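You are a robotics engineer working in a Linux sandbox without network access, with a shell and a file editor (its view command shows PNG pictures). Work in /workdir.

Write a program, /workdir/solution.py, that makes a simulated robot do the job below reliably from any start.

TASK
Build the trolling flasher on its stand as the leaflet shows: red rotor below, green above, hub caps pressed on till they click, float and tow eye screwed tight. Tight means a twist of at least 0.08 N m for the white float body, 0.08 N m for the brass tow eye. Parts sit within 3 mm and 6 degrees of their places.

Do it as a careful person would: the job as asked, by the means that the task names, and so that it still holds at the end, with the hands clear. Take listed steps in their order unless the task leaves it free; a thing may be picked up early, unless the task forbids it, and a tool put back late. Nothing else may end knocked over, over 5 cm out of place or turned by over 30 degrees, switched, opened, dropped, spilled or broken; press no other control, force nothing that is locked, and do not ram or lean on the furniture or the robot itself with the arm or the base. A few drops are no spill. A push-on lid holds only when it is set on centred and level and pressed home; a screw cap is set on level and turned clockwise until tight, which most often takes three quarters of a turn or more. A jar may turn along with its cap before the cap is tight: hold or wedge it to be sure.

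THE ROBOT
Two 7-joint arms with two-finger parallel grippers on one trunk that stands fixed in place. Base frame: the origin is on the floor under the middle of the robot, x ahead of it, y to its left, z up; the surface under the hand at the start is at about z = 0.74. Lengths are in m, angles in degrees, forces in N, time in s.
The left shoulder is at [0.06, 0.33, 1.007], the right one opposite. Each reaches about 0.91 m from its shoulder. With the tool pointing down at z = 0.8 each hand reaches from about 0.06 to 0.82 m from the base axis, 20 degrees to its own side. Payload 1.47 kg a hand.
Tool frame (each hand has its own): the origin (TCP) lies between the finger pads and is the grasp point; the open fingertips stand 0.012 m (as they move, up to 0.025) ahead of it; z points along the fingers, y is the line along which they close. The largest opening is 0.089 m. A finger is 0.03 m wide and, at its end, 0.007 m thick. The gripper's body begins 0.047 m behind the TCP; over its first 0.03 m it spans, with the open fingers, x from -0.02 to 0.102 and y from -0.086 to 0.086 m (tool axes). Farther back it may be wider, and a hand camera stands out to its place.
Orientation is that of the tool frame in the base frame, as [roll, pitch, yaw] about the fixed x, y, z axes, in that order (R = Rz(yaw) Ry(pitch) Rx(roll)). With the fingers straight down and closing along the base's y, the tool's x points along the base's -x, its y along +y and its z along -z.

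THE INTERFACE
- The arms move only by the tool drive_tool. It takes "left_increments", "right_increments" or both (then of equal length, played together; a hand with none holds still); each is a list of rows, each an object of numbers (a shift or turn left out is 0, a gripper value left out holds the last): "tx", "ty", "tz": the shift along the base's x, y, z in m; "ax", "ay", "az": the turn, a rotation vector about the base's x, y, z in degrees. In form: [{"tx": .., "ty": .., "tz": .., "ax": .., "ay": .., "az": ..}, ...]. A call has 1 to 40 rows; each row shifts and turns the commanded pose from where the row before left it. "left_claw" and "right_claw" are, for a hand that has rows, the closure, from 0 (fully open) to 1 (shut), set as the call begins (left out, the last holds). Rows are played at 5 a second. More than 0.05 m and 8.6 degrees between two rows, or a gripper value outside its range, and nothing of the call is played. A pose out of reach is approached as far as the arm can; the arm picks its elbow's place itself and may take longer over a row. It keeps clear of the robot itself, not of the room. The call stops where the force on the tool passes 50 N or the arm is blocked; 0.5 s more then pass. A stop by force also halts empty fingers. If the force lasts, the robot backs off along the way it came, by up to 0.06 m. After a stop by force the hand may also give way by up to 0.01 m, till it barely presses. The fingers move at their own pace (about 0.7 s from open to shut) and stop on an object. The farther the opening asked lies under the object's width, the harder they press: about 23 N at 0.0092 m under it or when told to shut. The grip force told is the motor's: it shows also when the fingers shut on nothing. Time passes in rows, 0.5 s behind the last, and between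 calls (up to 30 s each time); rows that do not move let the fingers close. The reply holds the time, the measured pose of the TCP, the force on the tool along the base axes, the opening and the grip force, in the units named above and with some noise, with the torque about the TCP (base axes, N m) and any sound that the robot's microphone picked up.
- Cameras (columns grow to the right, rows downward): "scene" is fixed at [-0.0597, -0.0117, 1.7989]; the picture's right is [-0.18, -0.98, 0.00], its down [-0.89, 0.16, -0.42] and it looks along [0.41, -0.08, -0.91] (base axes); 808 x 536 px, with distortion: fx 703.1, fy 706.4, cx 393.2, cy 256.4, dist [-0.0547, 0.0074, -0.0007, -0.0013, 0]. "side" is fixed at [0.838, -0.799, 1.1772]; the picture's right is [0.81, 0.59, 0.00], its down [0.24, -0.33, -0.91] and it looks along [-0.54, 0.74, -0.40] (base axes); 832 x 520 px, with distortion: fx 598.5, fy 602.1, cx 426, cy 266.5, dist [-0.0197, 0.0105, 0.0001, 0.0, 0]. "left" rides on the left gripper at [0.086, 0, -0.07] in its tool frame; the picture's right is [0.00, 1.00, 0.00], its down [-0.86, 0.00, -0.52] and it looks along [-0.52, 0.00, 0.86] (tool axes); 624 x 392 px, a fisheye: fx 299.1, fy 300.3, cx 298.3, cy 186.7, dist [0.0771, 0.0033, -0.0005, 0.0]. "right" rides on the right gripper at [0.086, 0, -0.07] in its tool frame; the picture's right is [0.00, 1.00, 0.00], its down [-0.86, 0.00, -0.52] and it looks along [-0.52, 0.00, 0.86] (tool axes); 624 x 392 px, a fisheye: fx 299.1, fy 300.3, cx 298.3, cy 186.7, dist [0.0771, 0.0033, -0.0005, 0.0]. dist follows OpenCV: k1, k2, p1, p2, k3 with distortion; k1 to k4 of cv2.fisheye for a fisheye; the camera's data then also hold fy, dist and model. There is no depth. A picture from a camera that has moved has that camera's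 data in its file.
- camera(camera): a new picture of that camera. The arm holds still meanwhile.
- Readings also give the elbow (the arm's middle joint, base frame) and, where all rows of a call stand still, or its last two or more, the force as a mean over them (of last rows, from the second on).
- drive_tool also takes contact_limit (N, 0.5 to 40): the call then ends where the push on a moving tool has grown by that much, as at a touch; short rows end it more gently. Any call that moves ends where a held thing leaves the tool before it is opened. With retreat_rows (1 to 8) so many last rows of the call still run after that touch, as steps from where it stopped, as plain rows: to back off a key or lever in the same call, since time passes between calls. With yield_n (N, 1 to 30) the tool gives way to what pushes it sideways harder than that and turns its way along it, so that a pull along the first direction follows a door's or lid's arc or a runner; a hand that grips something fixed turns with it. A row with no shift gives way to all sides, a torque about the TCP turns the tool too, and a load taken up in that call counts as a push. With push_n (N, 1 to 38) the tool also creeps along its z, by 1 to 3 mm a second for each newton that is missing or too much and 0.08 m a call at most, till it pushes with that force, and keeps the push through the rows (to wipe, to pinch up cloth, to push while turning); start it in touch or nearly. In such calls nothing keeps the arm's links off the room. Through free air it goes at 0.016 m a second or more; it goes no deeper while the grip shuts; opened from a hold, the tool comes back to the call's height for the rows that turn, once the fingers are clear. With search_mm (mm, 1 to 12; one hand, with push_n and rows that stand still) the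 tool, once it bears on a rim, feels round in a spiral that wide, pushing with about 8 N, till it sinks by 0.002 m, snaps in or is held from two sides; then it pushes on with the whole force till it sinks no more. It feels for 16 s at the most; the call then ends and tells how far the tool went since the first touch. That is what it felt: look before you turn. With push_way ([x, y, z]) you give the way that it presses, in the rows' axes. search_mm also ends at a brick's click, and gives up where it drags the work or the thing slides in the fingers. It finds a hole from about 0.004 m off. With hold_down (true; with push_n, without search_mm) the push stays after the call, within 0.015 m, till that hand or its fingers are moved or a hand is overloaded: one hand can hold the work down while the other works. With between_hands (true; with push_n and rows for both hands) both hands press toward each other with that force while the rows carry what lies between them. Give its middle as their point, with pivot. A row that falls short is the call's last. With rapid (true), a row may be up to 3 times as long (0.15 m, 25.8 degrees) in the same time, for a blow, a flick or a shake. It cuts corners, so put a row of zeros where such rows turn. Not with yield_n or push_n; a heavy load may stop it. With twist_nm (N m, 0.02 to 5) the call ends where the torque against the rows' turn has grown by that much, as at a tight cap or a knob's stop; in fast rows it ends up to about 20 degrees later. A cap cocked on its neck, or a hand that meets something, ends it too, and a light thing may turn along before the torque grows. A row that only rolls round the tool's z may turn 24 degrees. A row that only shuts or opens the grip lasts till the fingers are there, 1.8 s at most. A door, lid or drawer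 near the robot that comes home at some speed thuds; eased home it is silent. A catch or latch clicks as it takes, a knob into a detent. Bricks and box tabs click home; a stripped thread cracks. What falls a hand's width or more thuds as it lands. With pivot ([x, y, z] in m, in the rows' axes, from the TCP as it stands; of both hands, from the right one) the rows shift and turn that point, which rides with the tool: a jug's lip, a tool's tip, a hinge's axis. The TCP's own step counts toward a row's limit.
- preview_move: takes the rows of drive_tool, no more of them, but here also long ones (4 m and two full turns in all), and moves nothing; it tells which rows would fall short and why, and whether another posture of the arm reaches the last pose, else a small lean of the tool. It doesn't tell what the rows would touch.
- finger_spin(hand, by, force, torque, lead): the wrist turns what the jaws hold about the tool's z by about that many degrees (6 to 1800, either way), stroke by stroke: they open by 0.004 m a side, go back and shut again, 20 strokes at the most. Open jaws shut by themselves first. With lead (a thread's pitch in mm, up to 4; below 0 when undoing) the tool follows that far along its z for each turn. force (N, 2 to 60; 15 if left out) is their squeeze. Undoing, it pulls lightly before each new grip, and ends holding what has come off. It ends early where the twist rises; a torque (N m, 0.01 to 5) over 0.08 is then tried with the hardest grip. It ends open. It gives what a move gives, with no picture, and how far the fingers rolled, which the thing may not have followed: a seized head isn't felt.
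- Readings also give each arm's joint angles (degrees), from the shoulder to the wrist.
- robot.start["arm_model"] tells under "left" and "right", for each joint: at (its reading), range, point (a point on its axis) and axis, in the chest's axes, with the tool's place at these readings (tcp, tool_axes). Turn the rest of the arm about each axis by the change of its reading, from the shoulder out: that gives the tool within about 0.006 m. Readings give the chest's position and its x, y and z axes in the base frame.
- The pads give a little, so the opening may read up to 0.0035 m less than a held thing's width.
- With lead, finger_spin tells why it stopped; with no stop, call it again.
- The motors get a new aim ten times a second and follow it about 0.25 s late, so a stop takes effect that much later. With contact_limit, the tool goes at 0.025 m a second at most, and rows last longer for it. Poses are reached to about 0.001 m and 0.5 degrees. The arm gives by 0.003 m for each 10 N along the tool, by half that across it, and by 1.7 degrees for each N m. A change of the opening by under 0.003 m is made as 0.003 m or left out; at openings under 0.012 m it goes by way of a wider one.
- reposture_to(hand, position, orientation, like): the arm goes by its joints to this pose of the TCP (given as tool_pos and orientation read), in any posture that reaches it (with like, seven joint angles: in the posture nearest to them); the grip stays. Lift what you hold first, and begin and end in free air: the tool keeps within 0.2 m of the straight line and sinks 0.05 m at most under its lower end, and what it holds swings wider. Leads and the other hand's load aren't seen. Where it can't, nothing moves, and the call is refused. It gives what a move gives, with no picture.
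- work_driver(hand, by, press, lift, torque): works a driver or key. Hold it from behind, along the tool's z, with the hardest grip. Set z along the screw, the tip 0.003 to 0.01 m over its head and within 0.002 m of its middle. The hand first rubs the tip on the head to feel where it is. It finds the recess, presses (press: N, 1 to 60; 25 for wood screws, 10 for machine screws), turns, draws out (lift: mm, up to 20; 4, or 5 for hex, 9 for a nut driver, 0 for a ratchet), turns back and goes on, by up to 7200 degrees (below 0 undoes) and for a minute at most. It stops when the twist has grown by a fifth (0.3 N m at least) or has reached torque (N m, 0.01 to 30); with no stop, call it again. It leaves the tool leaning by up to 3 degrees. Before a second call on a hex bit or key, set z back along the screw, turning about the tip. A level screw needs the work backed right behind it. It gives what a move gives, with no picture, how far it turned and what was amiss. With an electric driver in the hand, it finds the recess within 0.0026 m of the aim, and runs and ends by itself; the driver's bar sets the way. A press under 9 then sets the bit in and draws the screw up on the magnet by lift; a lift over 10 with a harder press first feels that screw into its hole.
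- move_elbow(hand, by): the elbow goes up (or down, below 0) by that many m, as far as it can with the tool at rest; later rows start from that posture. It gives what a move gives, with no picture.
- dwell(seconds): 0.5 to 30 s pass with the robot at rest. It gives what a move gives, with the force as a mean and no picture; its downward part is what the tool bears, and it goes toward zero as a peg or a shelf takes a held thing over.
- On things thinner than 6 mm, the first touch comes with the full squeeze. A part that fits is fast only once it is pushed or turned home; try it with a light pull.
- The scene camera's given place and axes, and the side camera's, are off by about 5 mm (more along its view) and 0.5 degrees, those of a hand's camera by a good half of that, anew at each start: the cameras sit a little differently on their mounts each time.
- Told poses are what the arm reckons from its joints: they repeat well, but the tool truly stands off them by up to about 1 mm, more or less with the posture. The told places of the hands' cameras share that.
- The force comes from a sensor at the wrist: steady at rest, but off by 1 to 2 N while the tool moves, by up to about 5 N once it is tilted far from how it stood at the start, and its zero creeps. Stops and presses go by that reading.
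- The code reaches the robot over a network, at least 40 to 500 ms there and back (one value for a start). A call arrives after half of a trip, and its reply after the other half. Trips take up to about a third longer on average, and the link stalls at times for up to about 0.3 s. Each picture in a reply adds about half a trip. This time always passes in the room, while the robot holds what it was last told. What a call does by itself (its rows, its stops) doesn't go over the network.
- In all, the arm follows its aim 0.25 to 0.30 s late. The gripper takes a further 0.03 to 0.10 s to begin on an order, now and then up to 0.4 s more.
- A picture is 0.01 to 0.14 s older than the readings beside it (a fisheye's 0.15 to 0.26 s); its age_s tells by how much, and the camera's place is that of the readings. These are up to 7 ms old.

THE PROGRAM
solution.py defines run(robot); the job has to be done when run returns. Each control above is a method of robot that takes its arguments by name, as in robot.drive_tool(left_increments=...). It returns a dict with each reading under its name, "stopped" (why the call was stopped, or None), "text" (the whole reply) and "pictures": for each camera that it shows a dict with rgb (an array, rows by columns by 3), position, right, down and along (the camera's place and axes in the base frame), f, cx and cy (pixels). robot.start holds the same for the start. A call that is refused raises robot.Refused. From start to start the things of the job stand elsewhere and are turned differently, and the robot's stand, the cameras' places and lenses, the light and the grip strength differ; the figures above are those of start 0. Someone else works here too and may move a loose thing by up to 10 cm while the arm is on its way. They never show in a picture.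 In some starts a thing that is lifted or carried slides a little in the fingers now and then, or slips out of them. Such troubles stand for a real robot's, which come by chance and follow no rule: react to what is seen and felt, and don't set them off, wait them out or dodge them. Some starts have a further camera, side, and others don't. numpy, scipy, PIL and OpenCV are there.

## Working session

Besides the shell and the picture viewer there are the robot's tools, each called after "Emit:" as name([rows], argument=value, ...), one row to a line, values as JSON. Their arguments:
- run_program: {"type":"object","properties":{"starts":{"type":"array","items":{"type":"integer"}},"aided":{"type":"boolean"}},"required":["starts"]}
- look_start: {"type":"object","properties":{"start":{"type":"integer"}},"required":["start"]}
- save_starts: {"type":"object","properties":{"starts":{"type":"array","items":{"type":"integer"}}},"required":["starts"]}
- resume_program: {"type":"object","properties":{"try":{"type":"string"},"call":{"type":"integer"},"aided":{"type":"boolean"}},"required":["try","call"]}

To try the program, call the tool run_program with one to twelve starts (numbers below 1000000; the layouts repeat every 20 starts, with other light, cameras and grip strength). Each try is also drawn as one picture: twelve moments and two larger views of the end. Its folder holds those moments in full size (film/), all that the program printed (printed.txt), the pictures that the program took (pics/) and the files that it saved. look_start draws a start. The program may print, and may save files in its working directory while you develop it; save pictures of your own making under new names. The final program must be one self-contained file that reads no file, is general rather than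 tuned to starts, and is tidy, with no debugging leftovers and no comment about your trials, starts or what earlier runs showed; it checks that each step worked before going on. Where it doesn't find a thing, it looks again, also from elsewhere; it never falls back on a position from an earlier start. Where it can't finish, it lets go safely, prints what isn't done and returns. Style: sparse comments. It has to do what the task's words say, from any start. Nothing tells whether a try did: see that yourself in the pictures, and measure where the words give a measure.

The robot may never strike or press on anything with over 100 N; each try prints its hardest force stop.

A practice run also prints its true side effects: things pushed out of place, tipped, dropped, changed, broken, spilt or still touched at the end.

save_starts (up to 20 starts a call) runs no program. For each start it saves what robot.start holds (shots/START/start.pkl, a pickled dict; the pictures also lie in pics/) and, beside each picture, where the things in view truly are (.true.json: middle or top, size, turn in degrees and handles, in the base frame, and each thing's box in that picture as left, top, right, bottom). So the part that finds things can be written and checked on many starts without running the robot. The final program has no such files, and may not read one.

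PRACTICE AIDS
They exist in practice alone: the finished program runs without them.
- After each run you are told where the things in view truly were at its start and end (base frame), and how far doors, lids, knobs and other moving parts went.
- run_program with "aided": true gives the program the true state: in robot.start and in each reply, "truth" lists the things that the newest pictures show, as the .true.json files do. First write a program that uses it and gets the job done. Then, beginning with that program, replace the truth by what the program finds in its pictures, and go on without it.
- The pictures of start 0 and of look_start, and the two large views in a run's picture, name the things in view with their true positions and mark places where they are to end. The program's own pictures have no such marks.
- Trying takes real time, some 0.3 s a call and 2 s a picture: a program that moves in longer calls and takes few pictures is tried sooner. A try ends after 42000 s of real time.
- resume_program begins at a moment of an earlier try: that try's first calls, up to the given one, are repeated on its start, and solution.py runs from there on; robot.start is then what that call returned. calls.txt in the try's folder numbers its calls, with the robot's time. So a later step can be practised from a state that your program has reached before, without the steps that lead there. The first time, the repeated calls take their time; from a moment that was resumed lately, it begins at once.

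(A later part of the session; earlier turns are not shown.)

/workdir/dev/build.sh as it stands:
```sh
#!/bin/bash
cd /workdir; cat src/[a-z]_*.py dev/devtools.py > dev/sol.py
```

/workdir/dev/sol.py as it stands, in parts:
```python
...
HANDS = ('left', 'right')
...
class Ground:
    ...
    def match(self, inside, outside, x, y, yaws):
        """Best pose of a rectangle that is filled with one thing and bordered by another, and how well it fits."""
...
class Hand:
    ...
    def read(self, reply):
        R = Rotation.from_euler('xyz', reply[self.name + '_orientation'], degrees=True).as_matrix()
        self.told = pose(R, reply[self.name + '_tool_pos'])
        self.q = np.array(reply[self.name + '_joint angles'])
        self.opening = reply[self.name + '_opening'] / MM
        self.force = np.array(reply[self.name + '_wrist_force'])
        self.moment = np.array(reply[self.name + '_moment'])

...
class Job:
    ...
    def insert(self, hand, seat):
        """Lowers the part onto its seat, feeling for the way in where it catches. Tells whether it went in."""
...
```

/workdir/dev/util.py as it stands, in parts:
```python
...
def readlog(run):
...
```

```bash
cd /workdir; cat dev/aimall.sh dev/aimsum.py dev/sub.py; cat tmp/ed.py | head -20; export OMP_NUM_THREADS=1; python dev/aimsum.py a
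```

```text
#!/bin/bash
cd /workdir; export OMP_NUM_THREADS=1; dev/build.sh; t=$1; rm -f tmp/aims_$t?.pkl
python dev/aims.py ${t}1 012_start0 012_start1 012_start4 & python dev/aims.py ${t}2 012_start7 012_start10 012_start13; wait; python dev/aimsum.py $t
import sys,pickle,numpy as np,glob
np.set_printoptions(precision=2,suppress=True)
res=[r for f in glob.glob(f'/workdir/tmp/aims_{sys.argv[1]}?.pkl') for r in pickle.load(open(f,'rb'))]
for i in (0,1):
  for sort in ('keel','bead','hub','vane','cap'):
    rs=[r for r in res if r['i']==i and sort in r['kind'] and r['err']]
    if not rs: continue
    e=np.array([r['err'][0]-r['err'][1] for r in rs]); lat=np.hypot(e[:,0],e[:,1])
    print(i,sort,len(rs),'lat med/90/max',np.quantile(lat,[.5,.9,1]),'z mean/sd',np.array([e[:,2].mean(),e[:,2].std()]),'| held z',np.array([f([r['err'][0][2] for r in rs]) for f in (np.mean,np.std)]),'tower z',np.array([f([r['err'][1][2] for r in rs]) for f in (np.mean,np.std)]))
print([(r['run'][4:],r['n'],r['i'],r['kind'],(r['err'][0]-r['err'][1]).round(1).tolist()) for r in res if r['err'] and np.hypot(*(r['err'][0]-r['err'][1])[:2])>2.3])
def sub(f,a,b,n=1):
    f='/workdir/src/'+[x for x in __import__('os').listdir('/workdir/src') if x.startswith(f+'_')][0] if len(f)==1 else f
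    s=open(f).read(); assert s.count(a)>=1,(f,a); open(f,'w').write(s.replace(a,b) if n==0 else s.replace(a,b,n))
import sys; sys.path.insert(0,'/workdir/dev')
from sub import sub
sub('k',"""('red cap', 84), ('float', 94),
         ('bead', 138), ('green hub', 150), *[('green vane', 162)] * 4, ('green cap', 174), ('bead', 184), ('eye', 196)]""",
"""('red cap', 84.5), ('float', 96.7),
         ('bead', 140.7), ('green hub', 152.7), *[('green vane', 164.7)] * 4, ('green cap', 177.2), ('bead', 187.6), ('eye', 201.2)]""")
0 keel 6 lat med/90/max [0.65 1.19 1.27] z mean/sd [-0.02  0.44] | held z [0.74 0.94] tower z [0.77 0.94]
0 bead 20 lat med/90/max [0.93 1.98 2.21] z mean/sd [0.03 0.45] | held z [0.93 1.02] tower z [0.89 0.79]
0 hub 12 lat med/90/max [0.65 1.24 1.33] z mean/sd [0.05 0.34] | held z [0.74 0.73] tower z [0.69 0.53]
0 vane 52 lat med/90/max [0.83 1.52 3.38] z mean/sd [0.32 0.48] | held z [0.96 0.85] tower z [0.64 0.83]
0 cap 9 lat med/90/max [0.84 1.19 1.38] z mean/sd [0.4  0.39] | held z [0.95 0.93] tower z [0.55 0.76]
1 keel 6 lat med/90/max [1.   1.18 1.32] z mean/sd [0.02 0.72] | held z [0.86 0.57] tower z [0.85 1.17]
1 bead 20 lat med/90/max [0.98 1.68 3.83] z mean/sd [-0.22  0.94] | held z [0.57 1.36] tower z [0.79 1.13]
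1 hub 12 lat med/90/max [0.68 1.1  1.43] z mean/sd [0.09 0.52] | held z [0.93 0.89] tower z [0.84 0.7 ]
1 vane 50 lat med/90/max [0.95 1.82 5.38] z mean/sd [0.39 0.79] | held z [1.1  1.01] tower z [0.72 0.92]
1 cap 9 lat med/90/max [0.7  1.03 1.28] z mean/sd [0.33 0.58] | held z [0.57 0.97] tower z [0.25 1.06]
[('start7', 361, 1, 'red vane', [-0.4, -5.1, -2.7]), ('start0', 710, 0, 'green vane', [-0.7, 3.3, 1.0]), ('start1', 195, 1, 'red vane', [-1.3, 5.2, 2.9]), ('start4', 567, 1, 'bead', [3.8, 0.6, -3.6]), ('start4', 627, 1, 'bead', [-0.2, -3.1, -1.0])]
```

```bash
cd /workdir; python - <<'E'
import sys,re; sys.path.insert(0,'/workdir/dev')
from util import *
W={}
for s in (0,1,4,7,10,13):
    L=readlog(f'/workdir/runs/012_start{s}'); txt=open(f'/workdir/runs/012_start{s}/notes.txt').read().split('\n'); kind=None; hov=None
    for l in txt:
        m=re.match(r'\[(\d+) .*?\] (.*)',l)
        if not m: continue
        n=int(m[1])
        if m[2].startswith('before descent'): hov=n
        if m[2].startswith('on tower') and hov and L[n-2][0]=='drive_tool' and L[hov][0]=='drive_tool':
            k=m[2].split('[')[0].split()[-1]; h=next(h for h in HANDS if h+'_increments' in L[hov][1])
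            a=np.mean([L[j][2][h+'_wrist_force'][2] for j in (hov,hov-3) if L[j][0]=='drive_tool']); W.setdefault(k,[]).append(a-L[n-2][2][h+'_wrist_force'][2]); hov=None
for k,v in W.items(): print(k,len(v),np.mean(v).round(2),np.std(v).round(2))
E
```

```text
keel 6 -1.43 0.33
bead 19 0.31 0.23
hub 12 -0.01 0.23
vane 49 0.01 0.24
cap 12 -0.05 0.35
float 6 -0.09 0.38
eye 4 -0.23 0.36
```

```bash
cd /workdir; ls src dev; wc -l src/*.py; cat src/l_job.py
```

```text
dev:
aimall.sh
aims.py
aimsum.py
base.py
build.sh
calls.py
devtools.py
dims.py
e1.py
e2.py
e3.py
e4.py
e5.py
e6.py
logwrap.py
mk.sh
mock.py
mont.py
nt.sh
qs.py
rel.py
slides.py
sol.py
stats.py
sub.py
util.py

src:
a_geom.py
b_shape.py
c_parts.py
d_view.py
e_fit.py
f_find.py
g_room.py
h_arm.py
i_hand.py
j_plan.py
k_tower.py
l_job.py
   106 src/a_geom.py
    93 src/b_shape.py
    91 src/c_parts.py
   208 src/d_view.py
    65 src/e_fit.py
   247 src/f_find.py
   137 src/g_room.py
    98 src/h_arm.py
   298 src/i_hand.py
   327 src/j_plan.py
    89 src/k_tower.py
   636 src/l_job.py
  2395 total

# ----------------------------------------------------------------- the job

PARKS = [(0.42, 0.38, 0.97), (0.36, 0.45, 1.0), (0.3, 0.42, 1.08), (0.3, 0.6, 1.0), (0.15, 0.62, 1.08)]
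IN_HAND = (3, 0.6, 3, 1.5, 8, 1.5)
SCREWED = ('float', 'eye')
# Twist (N m) at which a screwed part counts as tight, with a margin.
TIGHT = 0.12


def perch(x, y, z):
    return pointing_down(180, [x, y, z]) @ pose(turn(Y * 15))


def landmarks(shape, T):
    return apply(T, shape.cloud[::len(shape.cloud) // 30 + 1])


def borne_out(verdict, colours=0.7, edges=0.35):
    return verdict[1] > colours and verdict[2] > edges


def fit_held(hand, views, play):
    """The held part's pose, with the views' offsets. Where it does not fit at once, it has slid along the pads."""
    kind, T, axes = hand.held, hand.T @ hand.grip, hand.T[:3, :3]
    pads = apply(hand.T, Z * 0.018)

    def fit(start):
        S, offsets = refine(kind.shape, start, views, (8, 4, 3, 2, 2), IN_HAND, axes, play, apply(inv(start), pads))
        return judge(kind.shape, S, views, offsets), unspun(kind, S, T), offsets

    best = fit(T)
    if not borne_out(best[0], 0.88, 0.6):
        slid = np.array([shifted(turned(T, turn(axes[:, 1] * a), pads), axes @ [x, 0, z] * MM)
                         for x, z, a in box(range(-12, 13, 4), range(-8, 17, 4), range(-48, 49, 12))])
        merits = rough_merit(kind, slid[:, :3, :3], slid[:, :3, :3] @ kind.core + slid[:, :3, 3], views)
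        other = max((fit(S) for S in slid[np.argsort(-merits)[:4]]), key=lambda found: found[0][0])
        note('slid?', best[0][:3], other[0][:3], gap(other[1], T))
        if other[0][0] > best[0][0] + 0.08 * abs(best[0][0]) and other[0][2] > best[0][2]:
            best = other
    note('grip', hand.name, (apply(best[1] @ inv(T), pads) - pads) @ axes / MM, turn_of(best[1] @ inv(T)) @ axes, 'judge', *best[0][1:3], 'opening', hand.opening)
    if not borne_out(best[0], 0.6, 0.3):
        raise Setback(f'the {kind.name} is not to be made out in the fingers')
    return best[1:]


def present_grasp(hand):
    return Grasps([(inv(hand.grip), hand.width, 0, True, 0)])


def over(hand, seat, height):
    """The tool's pose that holds the part at this height over the seat."""
    return shifted(seat, seat[:3, 2] * height) @ inv(hand.grip)


def height_over(hand, seat):
    return apply(inv(seat) @ hand.T, hand.grip[:3, 3])[2]


def moved_much(kind, A, B):
    return norm(apply(A, kind.core) - apply(B, kind.core)) > 3 * MM or gap(A, B)[1] > 6


class Job:
    def __init__(self, robot):
        self.rig = Rig(robot)
        self.hands = list(self.rig.hands.values())
        self.room, self.tower, self.loose = None, Tower(None), []
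        self.surveys, self.surveyed, self.undone = 0, False, []
        self.setbacks, self.misses, self.offered, self.fastened = 0, [], False, False

    def bodies(self, but=None):
        return bodies_of(thing for thing in self.loose + self.tower.parts if thing is not but)

    def space(self, hand=None, but=None):
        return Space(self.room, self.bodies(but), [hand.other.stance()] if hand else [])

    # Moving about

    def follow(self, hand, goal):
        legs = self.space(hand).route(hand, goal)
        for T, q in legs or ():
            if q is None:
                hand.glide(T)
            else:
                hand.reposture(T, q)
        return legs is not None

    def park(self, hand, stances=()):
        """Takes the hand out of the way of these stances of the other arm."""
        for x, y, z in PARKS:
            goal = perch(x, y * hand.side, z)
            q = hand.chain.posture(goal)
            if q is not None and Space(self.room, self.bodies(), stances).clearance(hand.stance(goal, q), 0.03) > 0.025:
                if gap(hand.T, goal)[0] < 0.01 or self.follow(hand, goal):
                    return

    def get_to(self, hand, goal):
        """Takes the hand to the goal if there is a way. The other makes way if it has to and holds nothing."""
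        q = hand.chain.posture(goal)
        if q is None:
            return False
        there = hand.stance(goal, q)
        roomy = hand.other.held or Space(self.room, [], [hand.other.stance()]).from_others(there, 0.02) > 0.015
        if roomy and self.follow(hand, goal):
            return True
        if not hand.other.held:
            note('making way for', hand.name)
            self.park(hand.other, [there])
            if self.follow(hand, goal):
                return True
        note('by way of the park', hand.name)
        self.park(hand, [hand.other.stance()])
        return self.follow(hand, goal)

    def travel(self, hand, goal):
        if not self.get_to(hand, goal):
            raise Setback(f'the {hand.name} hand has no free way')

    def open_up(self, hand):
        if hand.opening < OPEN - 2:
            for rise in (0, 0.02, 0.04, 0.07):
                T = shifted(hand.T, Z * rise)
                if self.space(hand).clearance(hand.stance(T, opening=OPEN), 0.005) > 0.004:
                    break
            if rise:
                self.travel(hand, T)
            hand.jaws(OPEN)

    # Looking

    def look_at(self, hand, points, bodies, others=None, **wishes):
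        """Takes the hand to where its camera shows the points."""
        self.open_up(hand)
        space = Space(self.room, self.bodies(), [] if others is None else others)
        banned = []
        while len(banned) < 6:
            goal = plan_look(hand, points, space, bodies + self.room.fixtures, banned, **wishes)
            if goal is None:
                break
            if self.follow(hand, goal) if hand.other.held else self.get_to(hand, goal):
                return
            note('viewpoint out of reach')
            banned.append(goal)
        raise Setback('there is no place to look from')

    def view(self, hand, but=None):
        view = hand.look()
        view.blockers = self.room.fixtures + self.bodies(but)
        for shape, T in self.bodies(but) + [(STAND, self.room.stand)]:
            view.claim(shape, T)
        return view

    def scene(self):
        picture = self.rig.robot.camera(camera='scene')['pictures']['scene']
        return View(picture, colour_cast([picture['rgb']]))

    def find_trays(self):
        views = []
        for x, y in ((0.42, 0.38), (0.48, 0.27), (0.35, 0.22)):
            for hand in self.hands:
                goal = perch(x, y * hand.side, 0.97)
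                hand.reposture(goal, hand.chain.posture(goal))
                views += hand.tune([hand.look()])
            ground = Ground(views + [self.scene()])
            if len(ground.trays()) == 2:
                self.room = self.tower.room = Room(ground)
                self.room.trays = [(TRAY, T) for T in ground.trays()]
                return
        raise Setback('the trays are not to be seen')

    def survey(self):
        """Looks over the whole table for the trays, the stand and the parts that are still loose."""
        if self.room is None:
            self.find_trays()
        views, spread = [], 1 + 0.25 * (self.surveys % 3)
        for hand, (_, tray) in zip(self.hands, self.room.trays):
            self.open_up(hand)
            own = []
            for x, y in ((-0.06, -0.15), (0.03, -0.15), (0.03, 0), (-0.06, 0), (-0.06, 0.15), (0.03, 0.15)):
                for z in (0.94, 0.98, 1.02):
                    goal = perch(*(tray[:2, 3] + spread * np.array([x, y * hand.side])), z)
                    q = hand.chain.posture(goal)
                    if q is not None and self.space().clearance(hand.stance(goal, q), 0.02) > 0.015 and self.get_to(hand, goal):
                        own.append(hand.look())
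                        break
            views += hand.tune(own) if self.room.stand is None else own
        self.surveys += 1
        self.map_table(views)
        for view in views:
            view.blockers = self.room.fixtures + bodies_of(self.tower.parts)
            for shape, T in [(STAND, self.room.stand)] + bodies_of(self.tower.parts):
                view.claim(shape, T)
        things = find_things([kind for kind in KINDS.values() if self.tower.needs(kind)], views, self.room)
        self.loose = [thing for thing in things if not self.tower.touches(thing.core)]
        self.surveyed = True
        note('survey', self.room.stand[:2, 3], heading(self.room.stand[:3, 0]), [(t.kind.name, (t.core * 1000).round().astype(int).tolist(), round(angle(t.T[:3, 2], Z)), round(t.merit)) for t in self.loose])

    def map_table(self, views):
        ground = Ground(views + [self.scene()])
        trays, stand = ground.trays(), ground.stand()
        if self.room.stand is None:
            if len(trays) < 2 or stand is None:
                raise Lost('the trays or the stand are not to be seen')
            self.room = self.tower.room = Room(ground)
            self.room.stand = fit_flat(STAND, stand, views, (0, 90))[1]
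        elif stand is not None and gap(stand, self.room.stand)[0] > 0.01:
            yaw = wrap(heading(stand[:3, 0]) - heading(self.room.stand[:3, 0]), 180)
            stand = pose(turn(Z * yaw) @ self.room.stand[:3, :3], stand[:3, 3])
            fits = fit_flat(STAND, stand, views, (0, -90 * np.sign(yaw))), fit_flat(STAND, self.room.stand, views, (0,))
            self.tower.move(max(fits, key=lambda fit: fit[0])[1] @ inv(self.room.stand))
            note('stand refitted', fits[0][0], fits[1][0], self.room.stand[:2, 3])
        if len(trays) == 2:
            self.room.fit_trays(trays, views)

    def two_views(self, points, but, rise):
        hand, views = self.hands[int(points[:, 1].mean() < self.room.stand[1, 3])], []
        for _ in range(2):
            side = views[0].eye - points.mean(0) if views else None
            self.look_at(hand, points, self.bodies(but), side=side, apart_by=45, rise=rise)
            views.append(self.view(hand, but))
        return views

    def missed(self, thing):
        return sum(norm(thing.core - place) < 0.015 for place in self.misses)

    def examine(self, thing, kind):
        """Measures a loose part from close by, and returns the views."""
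        views = self.two_views(landmarks(thing.shape, thing.T), thing, 55)
        found = identify({kind, thing.kind}, thing.core, views, self.room, thing, kind.sort == 'eye' or self.missed(thing))
        note('examined', found.kind.name, found.lie, found.merit, 'moved', (found.core - thing.core) / MM, 'tilt', angle(thing.T[:3, 2], Z), angle(found.T[:3, 2], Z), *judge(found.shape, found.T, views)[1:3])
        show('examine ' + thing.kind.name, views, [(found.shape, found.T)], apply(found.T, found.shape.middle), max(0.025, found.shape.radius * 1.2))
        if found.merit < 60:
            self.misses.append(thing.core)
            raise Lost(f'the {thing.kind.name} is not where it was')
        vars(thing).update(vars(found))
        return views

    def likely(self, kind):
        """The loose parts of a kind, or else those that it may have been mistaken for."""
        ranked = sorted(self.loose, key=lambda thing: -thing.merit / (1 + self.missed(thing)))
        own = [thing for thing in ranked if thing.kind is kind][:self.tower.needs(kind)]
        alike = [thing for thing in ranked if thing.kind.colour == kind.colour and thing not in own
                 and sum(other.kind is thing.kind for other in ranked) > self.tower.needs(thing.kind)]
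        return own or alike

    # Taking a part

    def grasp(self, hand, kind, grasps, g, goal, bodies, anyhow=False):
        """Goes in from the standoff and shuts the fingers on the part."""
        width, start = grasps.width[g], backed(goal, (goal[:3, 3] - hand.T[:3, 3]) @ goal[:3, 2])
        space = Space(self.room, bodies)
        gape = max((GAPE, GAPE + 1, GAPE + 2), key=lambda gape: 0.2 * gape + min(
            space.of_bodies(gripper(backed(goal, back), width + 2 * gape)[:1], 0.005) / MM for back in (0, 0.01)))
        hand.drive([start], width + 2 * gape, rest=1)
        hand.feel(goal, 0.005, 5)
        note('at grasp', (hand.T[:3, 3] - goal[:3, 3]) @ goal[:3, :3] / MM, hand.force, 'gape', gape)
        if gap(hand.T, goal)[0] < 2.5 * MM:
            hand.jaws(0)
            note('shut', hand.opening, 'of', width, hand.force, self.rig.reply[hand.name + '_grasp_force'])
            if hand.opening > 0.5 and (abs(hand.opening - width) < 2.5 or anyhow):
                hand.held, hand.grip, hand.width, hand.sets = kind, inv(grasps.T[g]), hand.opening, grasps.sets[g]
                return
            hand.jaws(max(width, hand.opening) + 2 * gape)
        hand.glide(start)
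        raise Lost(f'the fingers missed the {kind.name}')

    def stand_off(self, hand, goal, width):
        """Takes the hand to the start of its way in, with the fingers as wide as there is room for."""
        goal = backed(goal, STANDOFF)
        q = hand.chain.posture(goal)
        if q is None:
            raise Setback(f'the {hand.name} arm does not reach')
        space = Space(self.room, self.bodies(), [hand.other.stance()] if hand.other.held else [])
        opening = next((o for o in (OPEN, 65, 45) if o > width + 2 * GAPE
                        and space.clearance(hand.stance(goal, q, o), 0.008) > 0.007), width + 2 * GAPE)
        if opening < hand.opening - 2:
            hand.jaws(opening)
        self.travel(hand, goal)

    def holds(self, thing, grasps):
        places = twins(thing.kind, thing.T) if grasps is grasps_of(thing.kind) else np.array([thing.T])
        return {hand: Holds(hand, grasps, places, self.space(but=thing), False) for hand in self.hands}

    def pick(self, thing, views, plan):
        """Takes hold of a part as planned, after a last look at it."""
        kind, (_, hand, grasps, g, place, purpose) = thing.kind, plan
        goal = place @ grasps.T[g]
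        note('plan', plan[0], hand.name, 'width', grasps.width[g], 'q', grasps.cost[g], 'lean', angle(goal[:3, 2], -Z), purpose, 'model' if grasps is grasps_of(kind) else 'rough')
        hand.tried.append(goal)
        self.stand_off(hand, goal, grasps.width[g])
        view = self.view(hand, thing)
        if thing.lie == 'built':
            view.claimed[:] = 0
        T, offsets = refine(kind.shape, thing.T, [view] + views, (5, 3, 2, 2), SLACKS[thing.lie], play=0.8)
        T = unspun(kind, shifted(T, offsets[0]), thing.T)
        verdict = judge(kind.shape, T, [view])
< truncated lines 353-411 >
... {kind.name} cannot be handed over as it is held')
        g = found[1]
        note('hand over', found[0], 'width', grasps.width[g], 'q', grasps.cost[g], 'at', place[:3, 3])
        self.open_up(taker)
        self.travel(giver, place @ inv(giver.grip))
        self.stand_off(taker, giver.T @ giver.grip @ grasps.T[g], grasps.width[g])
        views, before = [taker.look(), giver.look()], giver.T @ giver.grip
        T, offsets = fit_held(giver, views, 0.8)
        show('hand over', views, [(kind.shape, T)], apply(T, kind.core), 0.04)
        giver.grip = inv(giver.T) @ shifted(T, offsets[1])
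        if moved_much(kind, giver.T @ giver.grip, before) and taking_over(inv(giver.grip), giver.width, ends[taker], g) is None:
            raise Setback(f'the {kind.name} has slid in the fingers')
        T = shifted(T, offsets[0])
        self.grasp(taker, kind, grasps, g, T @ grasps.T[g], [(kind.shape, T)] + gripper(T @ inv(giver.grip), giver.opening))
        giver.let_go()
        giver.glide(backed(giver.order, STANDOFF))

    # Setting it on

    def seat_for(self, hand, seats):
        """The seat on which the hand can set its part as it holds it, or None."""
        found = hand.sets and Holds(hand, present_grasp(hand), seats, self.space(), True).exact(0)
        return found[1] if found else None

    def sight(self, views, loose, known=None):
        """Finds the tower in the views, and lines them up with the first. Returns how far off its model is."""
        F = pose(None, [*self.room.stand[:2, 3], self.tower.top()])
        shape, rest = self.tower.landmark(F)
        for view in views:
            view.blockers = rest + loose

        def fit(start, reaches, slack):
            T, offsets = refine(shape, start, views, reaches, slack, play=1.0, pivot=np.zeros(3))
            return judge(shape, T, views, offsets), T, offsets

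        if known is None:
            wide = (10, 5, 3, 2, 2), (4, 4, 1, 1, 1, 8)
            best = fit(F, *wide)
            if self.tower.spins() and not borne_out(best[0], 0.85, 0.62):
                other = max((fit(F @ pose(turn(Z * a)), *wide) for a in (-36, -24, -12, 12, 24, 36)), key=lambda found: found[0][0])
                note('spun?', best[0][:3], other[0][:3], turn_of(other[1]))
                best = other if other[0][2] > best[0][2] + 0.04 else best
        else:
            best = fit(known @ F, (5, 3, 2, 2), (1.5, 1.5, 0.5, 1, 1, 8))
        verdict, T, offsets = best
        note('sight', (T[:3, 3] + offsets[0] - F[:3, 3]) / MM, turn_of(T), 'apart', (offsets[1] - offsets[0]) / MM, *verdict[1:3])
        if not borne_out(verdict, 0.62, 0.3):
            show('no tower', views, [(shape, T)], F[:3, 3], 0.06)
            raise Lost('the stand is not as it was')
        T = shifted(T, offsets[0])
        for view, offset in zip(views, offsets):
            view.trim = offsets[0] - offset
            view.T, view.blockers = shifted(view.T, view.trim), rest + [(shape, T)]
        return T @ inv(F)

    def aim(self, hand, known=None):
        """Measures the held part and the tower against each other. Returns the sighting and its views."""
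        views = [hand.look(), hand.other.look()]
        D = self.sight(views, [(hand.held.shape, hand.T @ hand.grip)], known)
        hand.grip = inv(hand.T) @ fit_held(hand, views, 0.25)[0]
        show('aim ' + hand.held.name, views, [(hand.held.shape, hand.T @ hand.grip), views[0].blockers[-1]], apply(hand.T, hand.grip[:3, 3]), 0.035, 360)
        return D, views

    def watch(self, hand, seat):
        """Takes the other hand to where it sees the part go in, out of the way of all that follows."""
        entry, T = self.tower.entry(), seat @ inv(hand.grip)
        mouth = apply(seat, Z * entry)
        poses = [shifted(T, Z * h) for h in np.linspace(0, entry + 0.035, 3 + int(entry / 0.02))]
        if hand.held.sort in SCREWED:
            poses += [turned(shifted(T, Z * h), turn(Z * a), mouth) for h in (0, 0.03) for a in range(-135, 91, 45) if a]
        self.look_at(hand.other, mouth + box((-0.005, 0.005), (-0.005, 0.005), (0, 0.004, 0.009)),
                     bodies_of(self.tower.parts) + gripper(shifted(T, Z * (entry + 0.004)), hand.width),
                     [hand.stance(S, opening=hand.width + 2 * LEEWAY) for S in poses],
                     side=apply(hand.T, MOUNT[:3, 3]) - mouth, rise=30)

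    def set_on(self, hand, nominal):
        kind, entry, grip = hand.held, self.tower.entry(), hand.grip
        self.offered = True
        self.travel(hand, over(hand, nominal, entry + 0.022))
        self.watch(hand, nominal)
        D, _ = self.aim(hand)
        if gap(D @ nominal, nominal)[0] > 0.007 or kind.sort == 'vane' and abs(heading(D[:3, 0])) > 6:
            self.tower.follow(D)
            raise Setback('the tower has shifted')
        if moved_much(kind, grip, hand.grip) and self.seat_for(hand, np.array([nominal])) is None:
            raise Setback(f'the {kind.name} has slid in the fingers')
        for _ in range(3):
            hand.glide(over(hand, D @ nominal, entry + 0.005))
            D, views = self.aim(hand, D)
            if self.insert(hand, D @ nominal):
                break
            hand.glide(shifted(hand.order, Z * (entry + 0.005 - height_over(hand, D @ nominal))))
        else:
            raise Setback(f'the {kind.name} does not go in')
        self.finish(hand, kind, D @ nominal)
        later = [hand.look(), hand.other.look()]
        for view, before in zip(later, views):
            view.T, view.blockers = shifted(view.T, before.trim), before.blockers
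        T = self.find_on_tower(later, [D @ nominal], [0])
        if T is None or not self.accept(T, D):
            self.tower.follow(D)
            raise (Lost if T is None else Setback)(f'the {kind.name} is not in its place')

    def insert(self, hand, seat):
        """Lowers the part onto its seat, feeling for the way in where it catches. Tells whether it went in."""
        kind, entry, down = hand.held, self.tower.entry(), -seat[:3, 2]
        near = entry - 0.003 if kind.sort in SCREWED else 0.004 if kind.sort == 'cap' else 0.002
        hand.glide(over(hand, seat, entry + 0.003))
        note('before descent', apply(inv(seat) @ hand.T, hand.grip[:3, 3]) / MM, 'entry', entry / MM, 'lean', angle(hand.T[:3, 2], -Z))
        mouth = over(hand, seat, max(entry - 0.008, 0))
        hand.drive(line(hand.order, mouth, 0.0015) + line(mouth, over(hand, seat, -0.002), 0.003), contact_limit=6)
        note('down', apply(inv(seat) @ hand.T, hand.grip[:3, 3]) / MM, hand.force)
        if height_over(hand, seat) > near:
            hand.drive([], rest=2, push_n=6, search_mm=3, push_way=down.tolist())
            note('searched', apply(inv(seat) @ hand.T, hand.grip[:3, 3]) / MM, hand.force)
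            hand.feel(shifted(hand.order, down * (height_over(hand, seat) + 0.002)), 0.003, 6)
            note('down again', apply(inv(seat) @ hand.T, hand.grip[:3, 3]) / MM, hand.force)
        if height_over(hand, seat) > entry - 0.003:
            return False
        if height_over(hand, seat) > near:
            note('loosening')
            hand.let_go()
            if kind.sort == 'cap':
                hand.feel(over(hand, seat, 0.001), 0.003, 6)
                hand.jaws(0)
                hand.held = kind
        return True

    def finish(self, hand, kind, seat):
        """Presses a cap on or screws a part tight, lets go and draws back."""
        if kind.sort == 'cap':
            self.fastened = self.press(hand, seat[:3, 2])
        if kind.sort in SCREWED:
            self.fastened = self.screw(hand, seat[:3, 2])
        hand.let_go(hand.width + 2 * LEEWAY)
        hand.glide(shifted(hand.order, seat[:3, 2] * 0.035))

    def press(self, hand, axis):
        self.rig.sounds = ''
        for limit in (22, 31, 40):
            hand.feel(shifted(hand.order, axis * -0.036), 0.001, limit)
            note('pressed', limit, hand.T[:3, 3] / MM, self.rig.sounds)
            if 'snap' in self.rig.sounds or 'click' in self.rig.sounds:
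                return True
        return False

    def screw(self, hand, axis):
        """Turns the part clockwise, by half a turn with each grip. Tells whether it became tight."""
        kind, start, centre = hand.held, hand.order, apply(hand.order, hand.grip[:3, 3])

        def at(a, sunk=0.0015):
            return shifted(turned(start, turn(axis * -a), centre), axis * -sunk)

        def reached():
            return -turn_of(hand.order @ inv(start)) @ axis

        for stroke in range(10):
            idle = hand.moment @ axis
            if hand.drive([at(a) for a in np.arange(reached() + 3, 91, 3)], twist_nm=0.05):
                for _ in range(10):
                    stopped = hand.drive([at(reached() + a) for a in range(1, 5)], rest=2, twist_nm=TIGHT)
                    note('tightening', reached(), hand.moment @ axis - idle, hand.force, hand.opening)
                    if stopped or hand.moment @ axis - idle > TIGHT:
                        return True
            note('stroke', stroke, reached(), hand.moment @ axis - idle, hand.force, hand.opening, hand.T[:3, 3] / MM)
            hand.let_go(38 if kind.sort == 'eye' else 14)
            if hand.drive([at(a, 0) for a in np.linspace(reached(), reached() - 180, 23)]):
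                raise Setback(f'the {hand.name} arm was held up')
            hand.jaws(0)
            hand.held = kind
        return False

    # Checking

    def find_on_tower(self, views, seats, heights):
        """The pose of the next part, if the views show it on or over one of the seats."""
        kind, fits = self.tower.wanted, []
        for seat, height in itertools.product(seats, heights):
            for spin in range(0, 180, 30) if kind.sort == 'eye' else [0]:
                T = seat @ pose(turn(Z * spin), Z * height)
                for reaches in (8, 4, 3), (2, 2):
                    T, offsets = refine(kind.shape, T, views, reaches, (2, 2, 4, 4, 4, 15), play=0.4, pivot=np.zeros(3))
                    T = best_spin(kind, T, views) if kind.sort == 'hub' and reaches[0] > 2 else T
                fits.append((judge(kind.shape, T, views, offsets), T, seat))
        verdict, T, seat = max(fits, key=lambda fit: fit[0][0])
        note('on tower', kind.name, (inv(seat) @ T)[:3, 3] / MM, turn_of(inv(seat) @ T), *verdict[1:3])
        show('placed ' + kind.name, views, [(kind.shape, T), views[0].blockers[-1]], apply(seat, Z * 0.01), 0.04, 360)
        return T if borne_out(verdict, 0.72, 0.45) else None

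    def accept(self, T, D):
        """Counts the next part as built if it sits, and is fast where it has to be."""
        kind = self.tower.wanted
        seat = min(self.tower.seats(), key=lambda seat: sum(gap(D @ seat, T)))
        slack = kind.sort in ('cap', *SCREWED) and not self.fastened
        if not sits(kind, T, D @ seat) or slack and self.setbacks < 4:
            return False
        self.undone += [f'making the {kind.name} fast'] * slack
        spin = heading((inv(D) @ T @ inv(seat))[:3, 0]) if kind.sort in ('hub', 'eye') else 0
        self.tower.parts.append(Thing(kind, seat @ pose(turn(Z * spin))))
        self.tower.follow(D)
        self.loose = [thing for thing in self.loose if not self.tower.touches(thing.core)]
        self.setbacks, self.misses, self.offered, self.fastened = 0, [], False, False
        for hand in self.hands:
            hand.tried = []
        return True

    def mend(self, ends):
        """After a setback, looks whether the next part is on the tower already, and goes on from there."""
        kind, seats, entry = self.tower.wanted, self.tower.seats(), self.tower.entry()
        seats = seats if kind.sort == 'vane' else seats[:1]
        self.loose = [thing for thing in self.loose if thing.lie != 'built']
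        views = self.two_views(np.vstack([apply(T, box((-0.01, 0.01), (-0.01, 0.01), (0.005, 0.012))) for T in seats]), None, 35)
        for view in views:
            view.claimed[:] = 0
        D = self.sight(views, [(kind.shape, seats[0])] * (kind.sort != 'vane'))
        T = self.find_on_tower(views, D @ seats, np.arange(0, entry + 0.002, 0.007))
        if T is None:
            self.tower.follow(D)
        elif not self.accept(T, D):
            thing = Thing(kind, T, 'built')
            self.loose = [thing] + [other for other in self.loose if norm(other.core - thing.core) > 0.012]
            plan = plan_fetch(self.holds(thing, grasps_of(kind)), ends)
            if not plan:
                raise Lost(f'the {kind.name} is stuck on the tower')
            hand = self.pick(thing, views, plan)
            if kind.sort in ('cap', *SCREWED) and plan.purpose == 'set' and height_over(hand, D @ seats[0]) < entry - 0.003:
                self.finish(hand, kind, D @ seats[0])
                raise Setback(f'the {kind.name} had to be fastened again')
            self.lift(hand)
        return T is not None

    # The whole of it

    def advance(self):
        """Takes the next part one stage further."""
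        hand = next((hand for hand in self.hands if hand.held), None)
        if hand and (not self.surveyed or self.setbacks - hand.since > 1):
            return self.put_down(hand)
        if not self.surveyed:
            return self.survey()
        checkpoint(self)
        seat = hand and self.seat_for(hand, self.tower.seats())
        if seat is not None:
            return self.set_on(hand, seat)
        grasps = grasps_of(self.tower.wanted)
        ends = {hand: Holds(hand, grasps, self.tower.seats(), self.space(), True) for hand in self.hands}
        if hand:
            return self.hand_over(hand, ends)
        if not (self.offered and self.mend(ends)):
            self.fetch(ends)
        for hand in self.hands:
            hand.since = self.setbacks

    def withdraw(self, hand):
        for move in (self.put_down, self.park) if hand.held else (self.park,):
            try:
                move(hand)
            except (Setback, self.rig.robot.Refused):
                if hand.held:
                    hand.held = None
                    hand.feel(shifted(hand.order, Z * -0.3), 0.01, 4)
                    hand.let_go()

    def build(self):
        trouble = None
        while len(self.tower.parts) < len(STEPS) and self.setbacks < 9:
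            try:
                self.advance()
            except (Setback, self.rig.robot.Refused) as setback:
                note('SETBACK', type(setback).__name__, setback)
                trouble, self.setbacks = setback, self.setbacks + 1
                self.surveyed &= not isinstance(setback, Lost)
        for hand in self.hands if self.room else ():
            self.withdraw(hand)
        if len(self.tower.parts) < len(STEPS):
            self.undone.append(', '.join(name for name, _ in STEPS[len(self.tower.parts):]) + f' ({trouble})')
        print('Not done: ' + '; '.join(self.undone) if self.undone else 'The flasher is built.')


def run(robot):
    resumed(Job, robot).build()
```

```bash
cd /workdir; sed -n 262,345p src/l_job.py
```

```text
                hand.held, hand.grip, hand.width, hand.sets = kind, inv(grasps.T[g]), hand.opening, grasps.sets[g]
                return
            hand.jaws(max(width, hand.opening) + 2 * gape)
        hand.glide(start)
        raise Lost(f'the fingers missed the {kind.name}')

    def stand_off(self, hand, goal, width):
        """Takes the hand to the start of its way in, with the fingers as wide as there is room for."""
        goal = backed(goal, STANDOFF)
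        q = hand.chain.posture(goal)
        if q is None:
            raise Setback(f'the {hand.name} arm does not reach')
        space = Space(self.room, self.bodies(), [hand.other.stance()] if hand.other.held else [])
        opening = next((o for o in (OPEN, 65, 45) if o > width + 2 * GAPE
                        and space.clearance(hand.stance(goal, q, o), 0.008) > 0.007), width + 2 * GAPE)
        if opening < hand.opening - 2:
            hand.jaws(opening)
        self.travel(hand, goal)

    def holds(self, thing, grasps):
        places = twins(thing.kind, thing.T) if grasps is grasps_of(thing.kind) else np.array([thing.T])
        return {hand: Holds(hand, grasps, places, self.space(but=thing), False) for hand in self.hands}

    def pick(self, thing, views, plan):
        """Takes hold of a part as planned, after a last look at it."""
        kind, (_, hand, grasps, g, place, purpose) = thing.kind, plan
        goal = place @ grasps.T[g]
        note('plan', plan[0], hand.name, 'width', grasps.width[g], 'q', grasps.cost[g], 'lean', angle(goal[:3, 2], -Z), purpose, 'model' if grasps is grasps_of(kind) else 'rough')
        hand.tried.append(goal)
        self.stand_off(hand, goal, grasps.width[g])
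        view = self.view(hand, thing)
        if thing.lie == 'built':
            view.claimed[:] = 0
        T, offsets = refine(kind.shape, thing.T, [view] + views, (5, 3, 2, 2), SLACKS[thing.lie], play=0.8)
        T = unspun(kind, shifted(T, offsets[0]), thing.T)
        verdict = judge(kind.shape, T, [view])
        note('last look', (apply(T, kind.core) - thing.core) / MM, gap(T, thing.T)[1], *verdict[1:3])
        show('last look', [view], [(kind.shape, T)], thing.core)
        self.misses.append(thing.core)
        if not borne_out(verdict, 0.65, 0.3):
            raise Lost(f'the {kind.name} has been moved')
        self.grasp(hand, kind, grasps, g, T @ inv(thing.T) @ goal, self.bodies(thing) + [(kind.shape, T)], purpose == 'move')
        self.loose.remove(thing)
        return hand

    def lift(self, hand):
        """Raises the held part off what it lies on, or off the rod."""
        low = apply(hand.T @ hand.grip, hand.held.shape.vertices)[:, 2].min()
        threaded = self.tower.parts and norm((hand.T @ hand.grip - self.room.stand)[:2, 3]) < 0.008
        hand.glide(shifted(hand.order, Z * max(LIFT, self.tower.top() + 0.012 - low if threaded else 0)))

    def fetch(self, ends):
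        """Picks up the next part. One that is hemmed in is first moved into the open."""
        kind, hemmed = self.tower.wanted, []
        for thing in self.likely(kind):
            views = self.examine(thing, kind)
            if thing.kind is kind:
                plan = plan_fetch(self.holds(thing, grasps_of(kind)), ends)
                if plan:
                    return self.lift(self.pick(thing, views, plan))
                note('no plan')
                hemmed.append((thing, views))
        for rough, (thing, views) in itertools.product((False, True), hemmed):
            grasps = rough_grasps(kind, thing.T) if rough else grasps_of(kind)
            plan = plan_pick(self.holds(thing, grasps), 'move', lambda hand: 0, lambda hand, g: (0,))
            if plan:
                hand = self.pick(thing, views, plan)
                self.lift(hand)
                self.put_down(hand)
                raise Setback(f'the {kind.name} had to be moved into the open')
        raise Lost(f'there is no {kind.name} to be had')

    def put_down(self, hand):
        """Lays the held part where there is room, upright if the grip allows."""
        kind, space = hand.held, self.space()
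        spots, ups = space.open_spots(), [*(kind.ups or [Z]), -hand.grip[2, :3]]
        for drop, up in itertools.product((0.001, 0.005, 0.012), ups):
            places = rests(kind, up, spots, drop, space)
            found = len(places) and Holds(hand, present_grasp(hand), places, space, False).exact(0)
            if found and self.get_to(hand, shifted(found[1], Z * 0.03) @ inv(hand.grip)):
                hand.feel(shifted(hand.order, Z * -0.031), 0.003, 3)
                self.loose.append(Thing(kind, hand.T @ hand.grip, merit=np.inf))
                note('put down', found[1][:3, 3], 'up', up, 'drop', drop / MM, (hand.T @ hand.grip - found[1])[:3, 3] / MM)
                hand.let_go()
```

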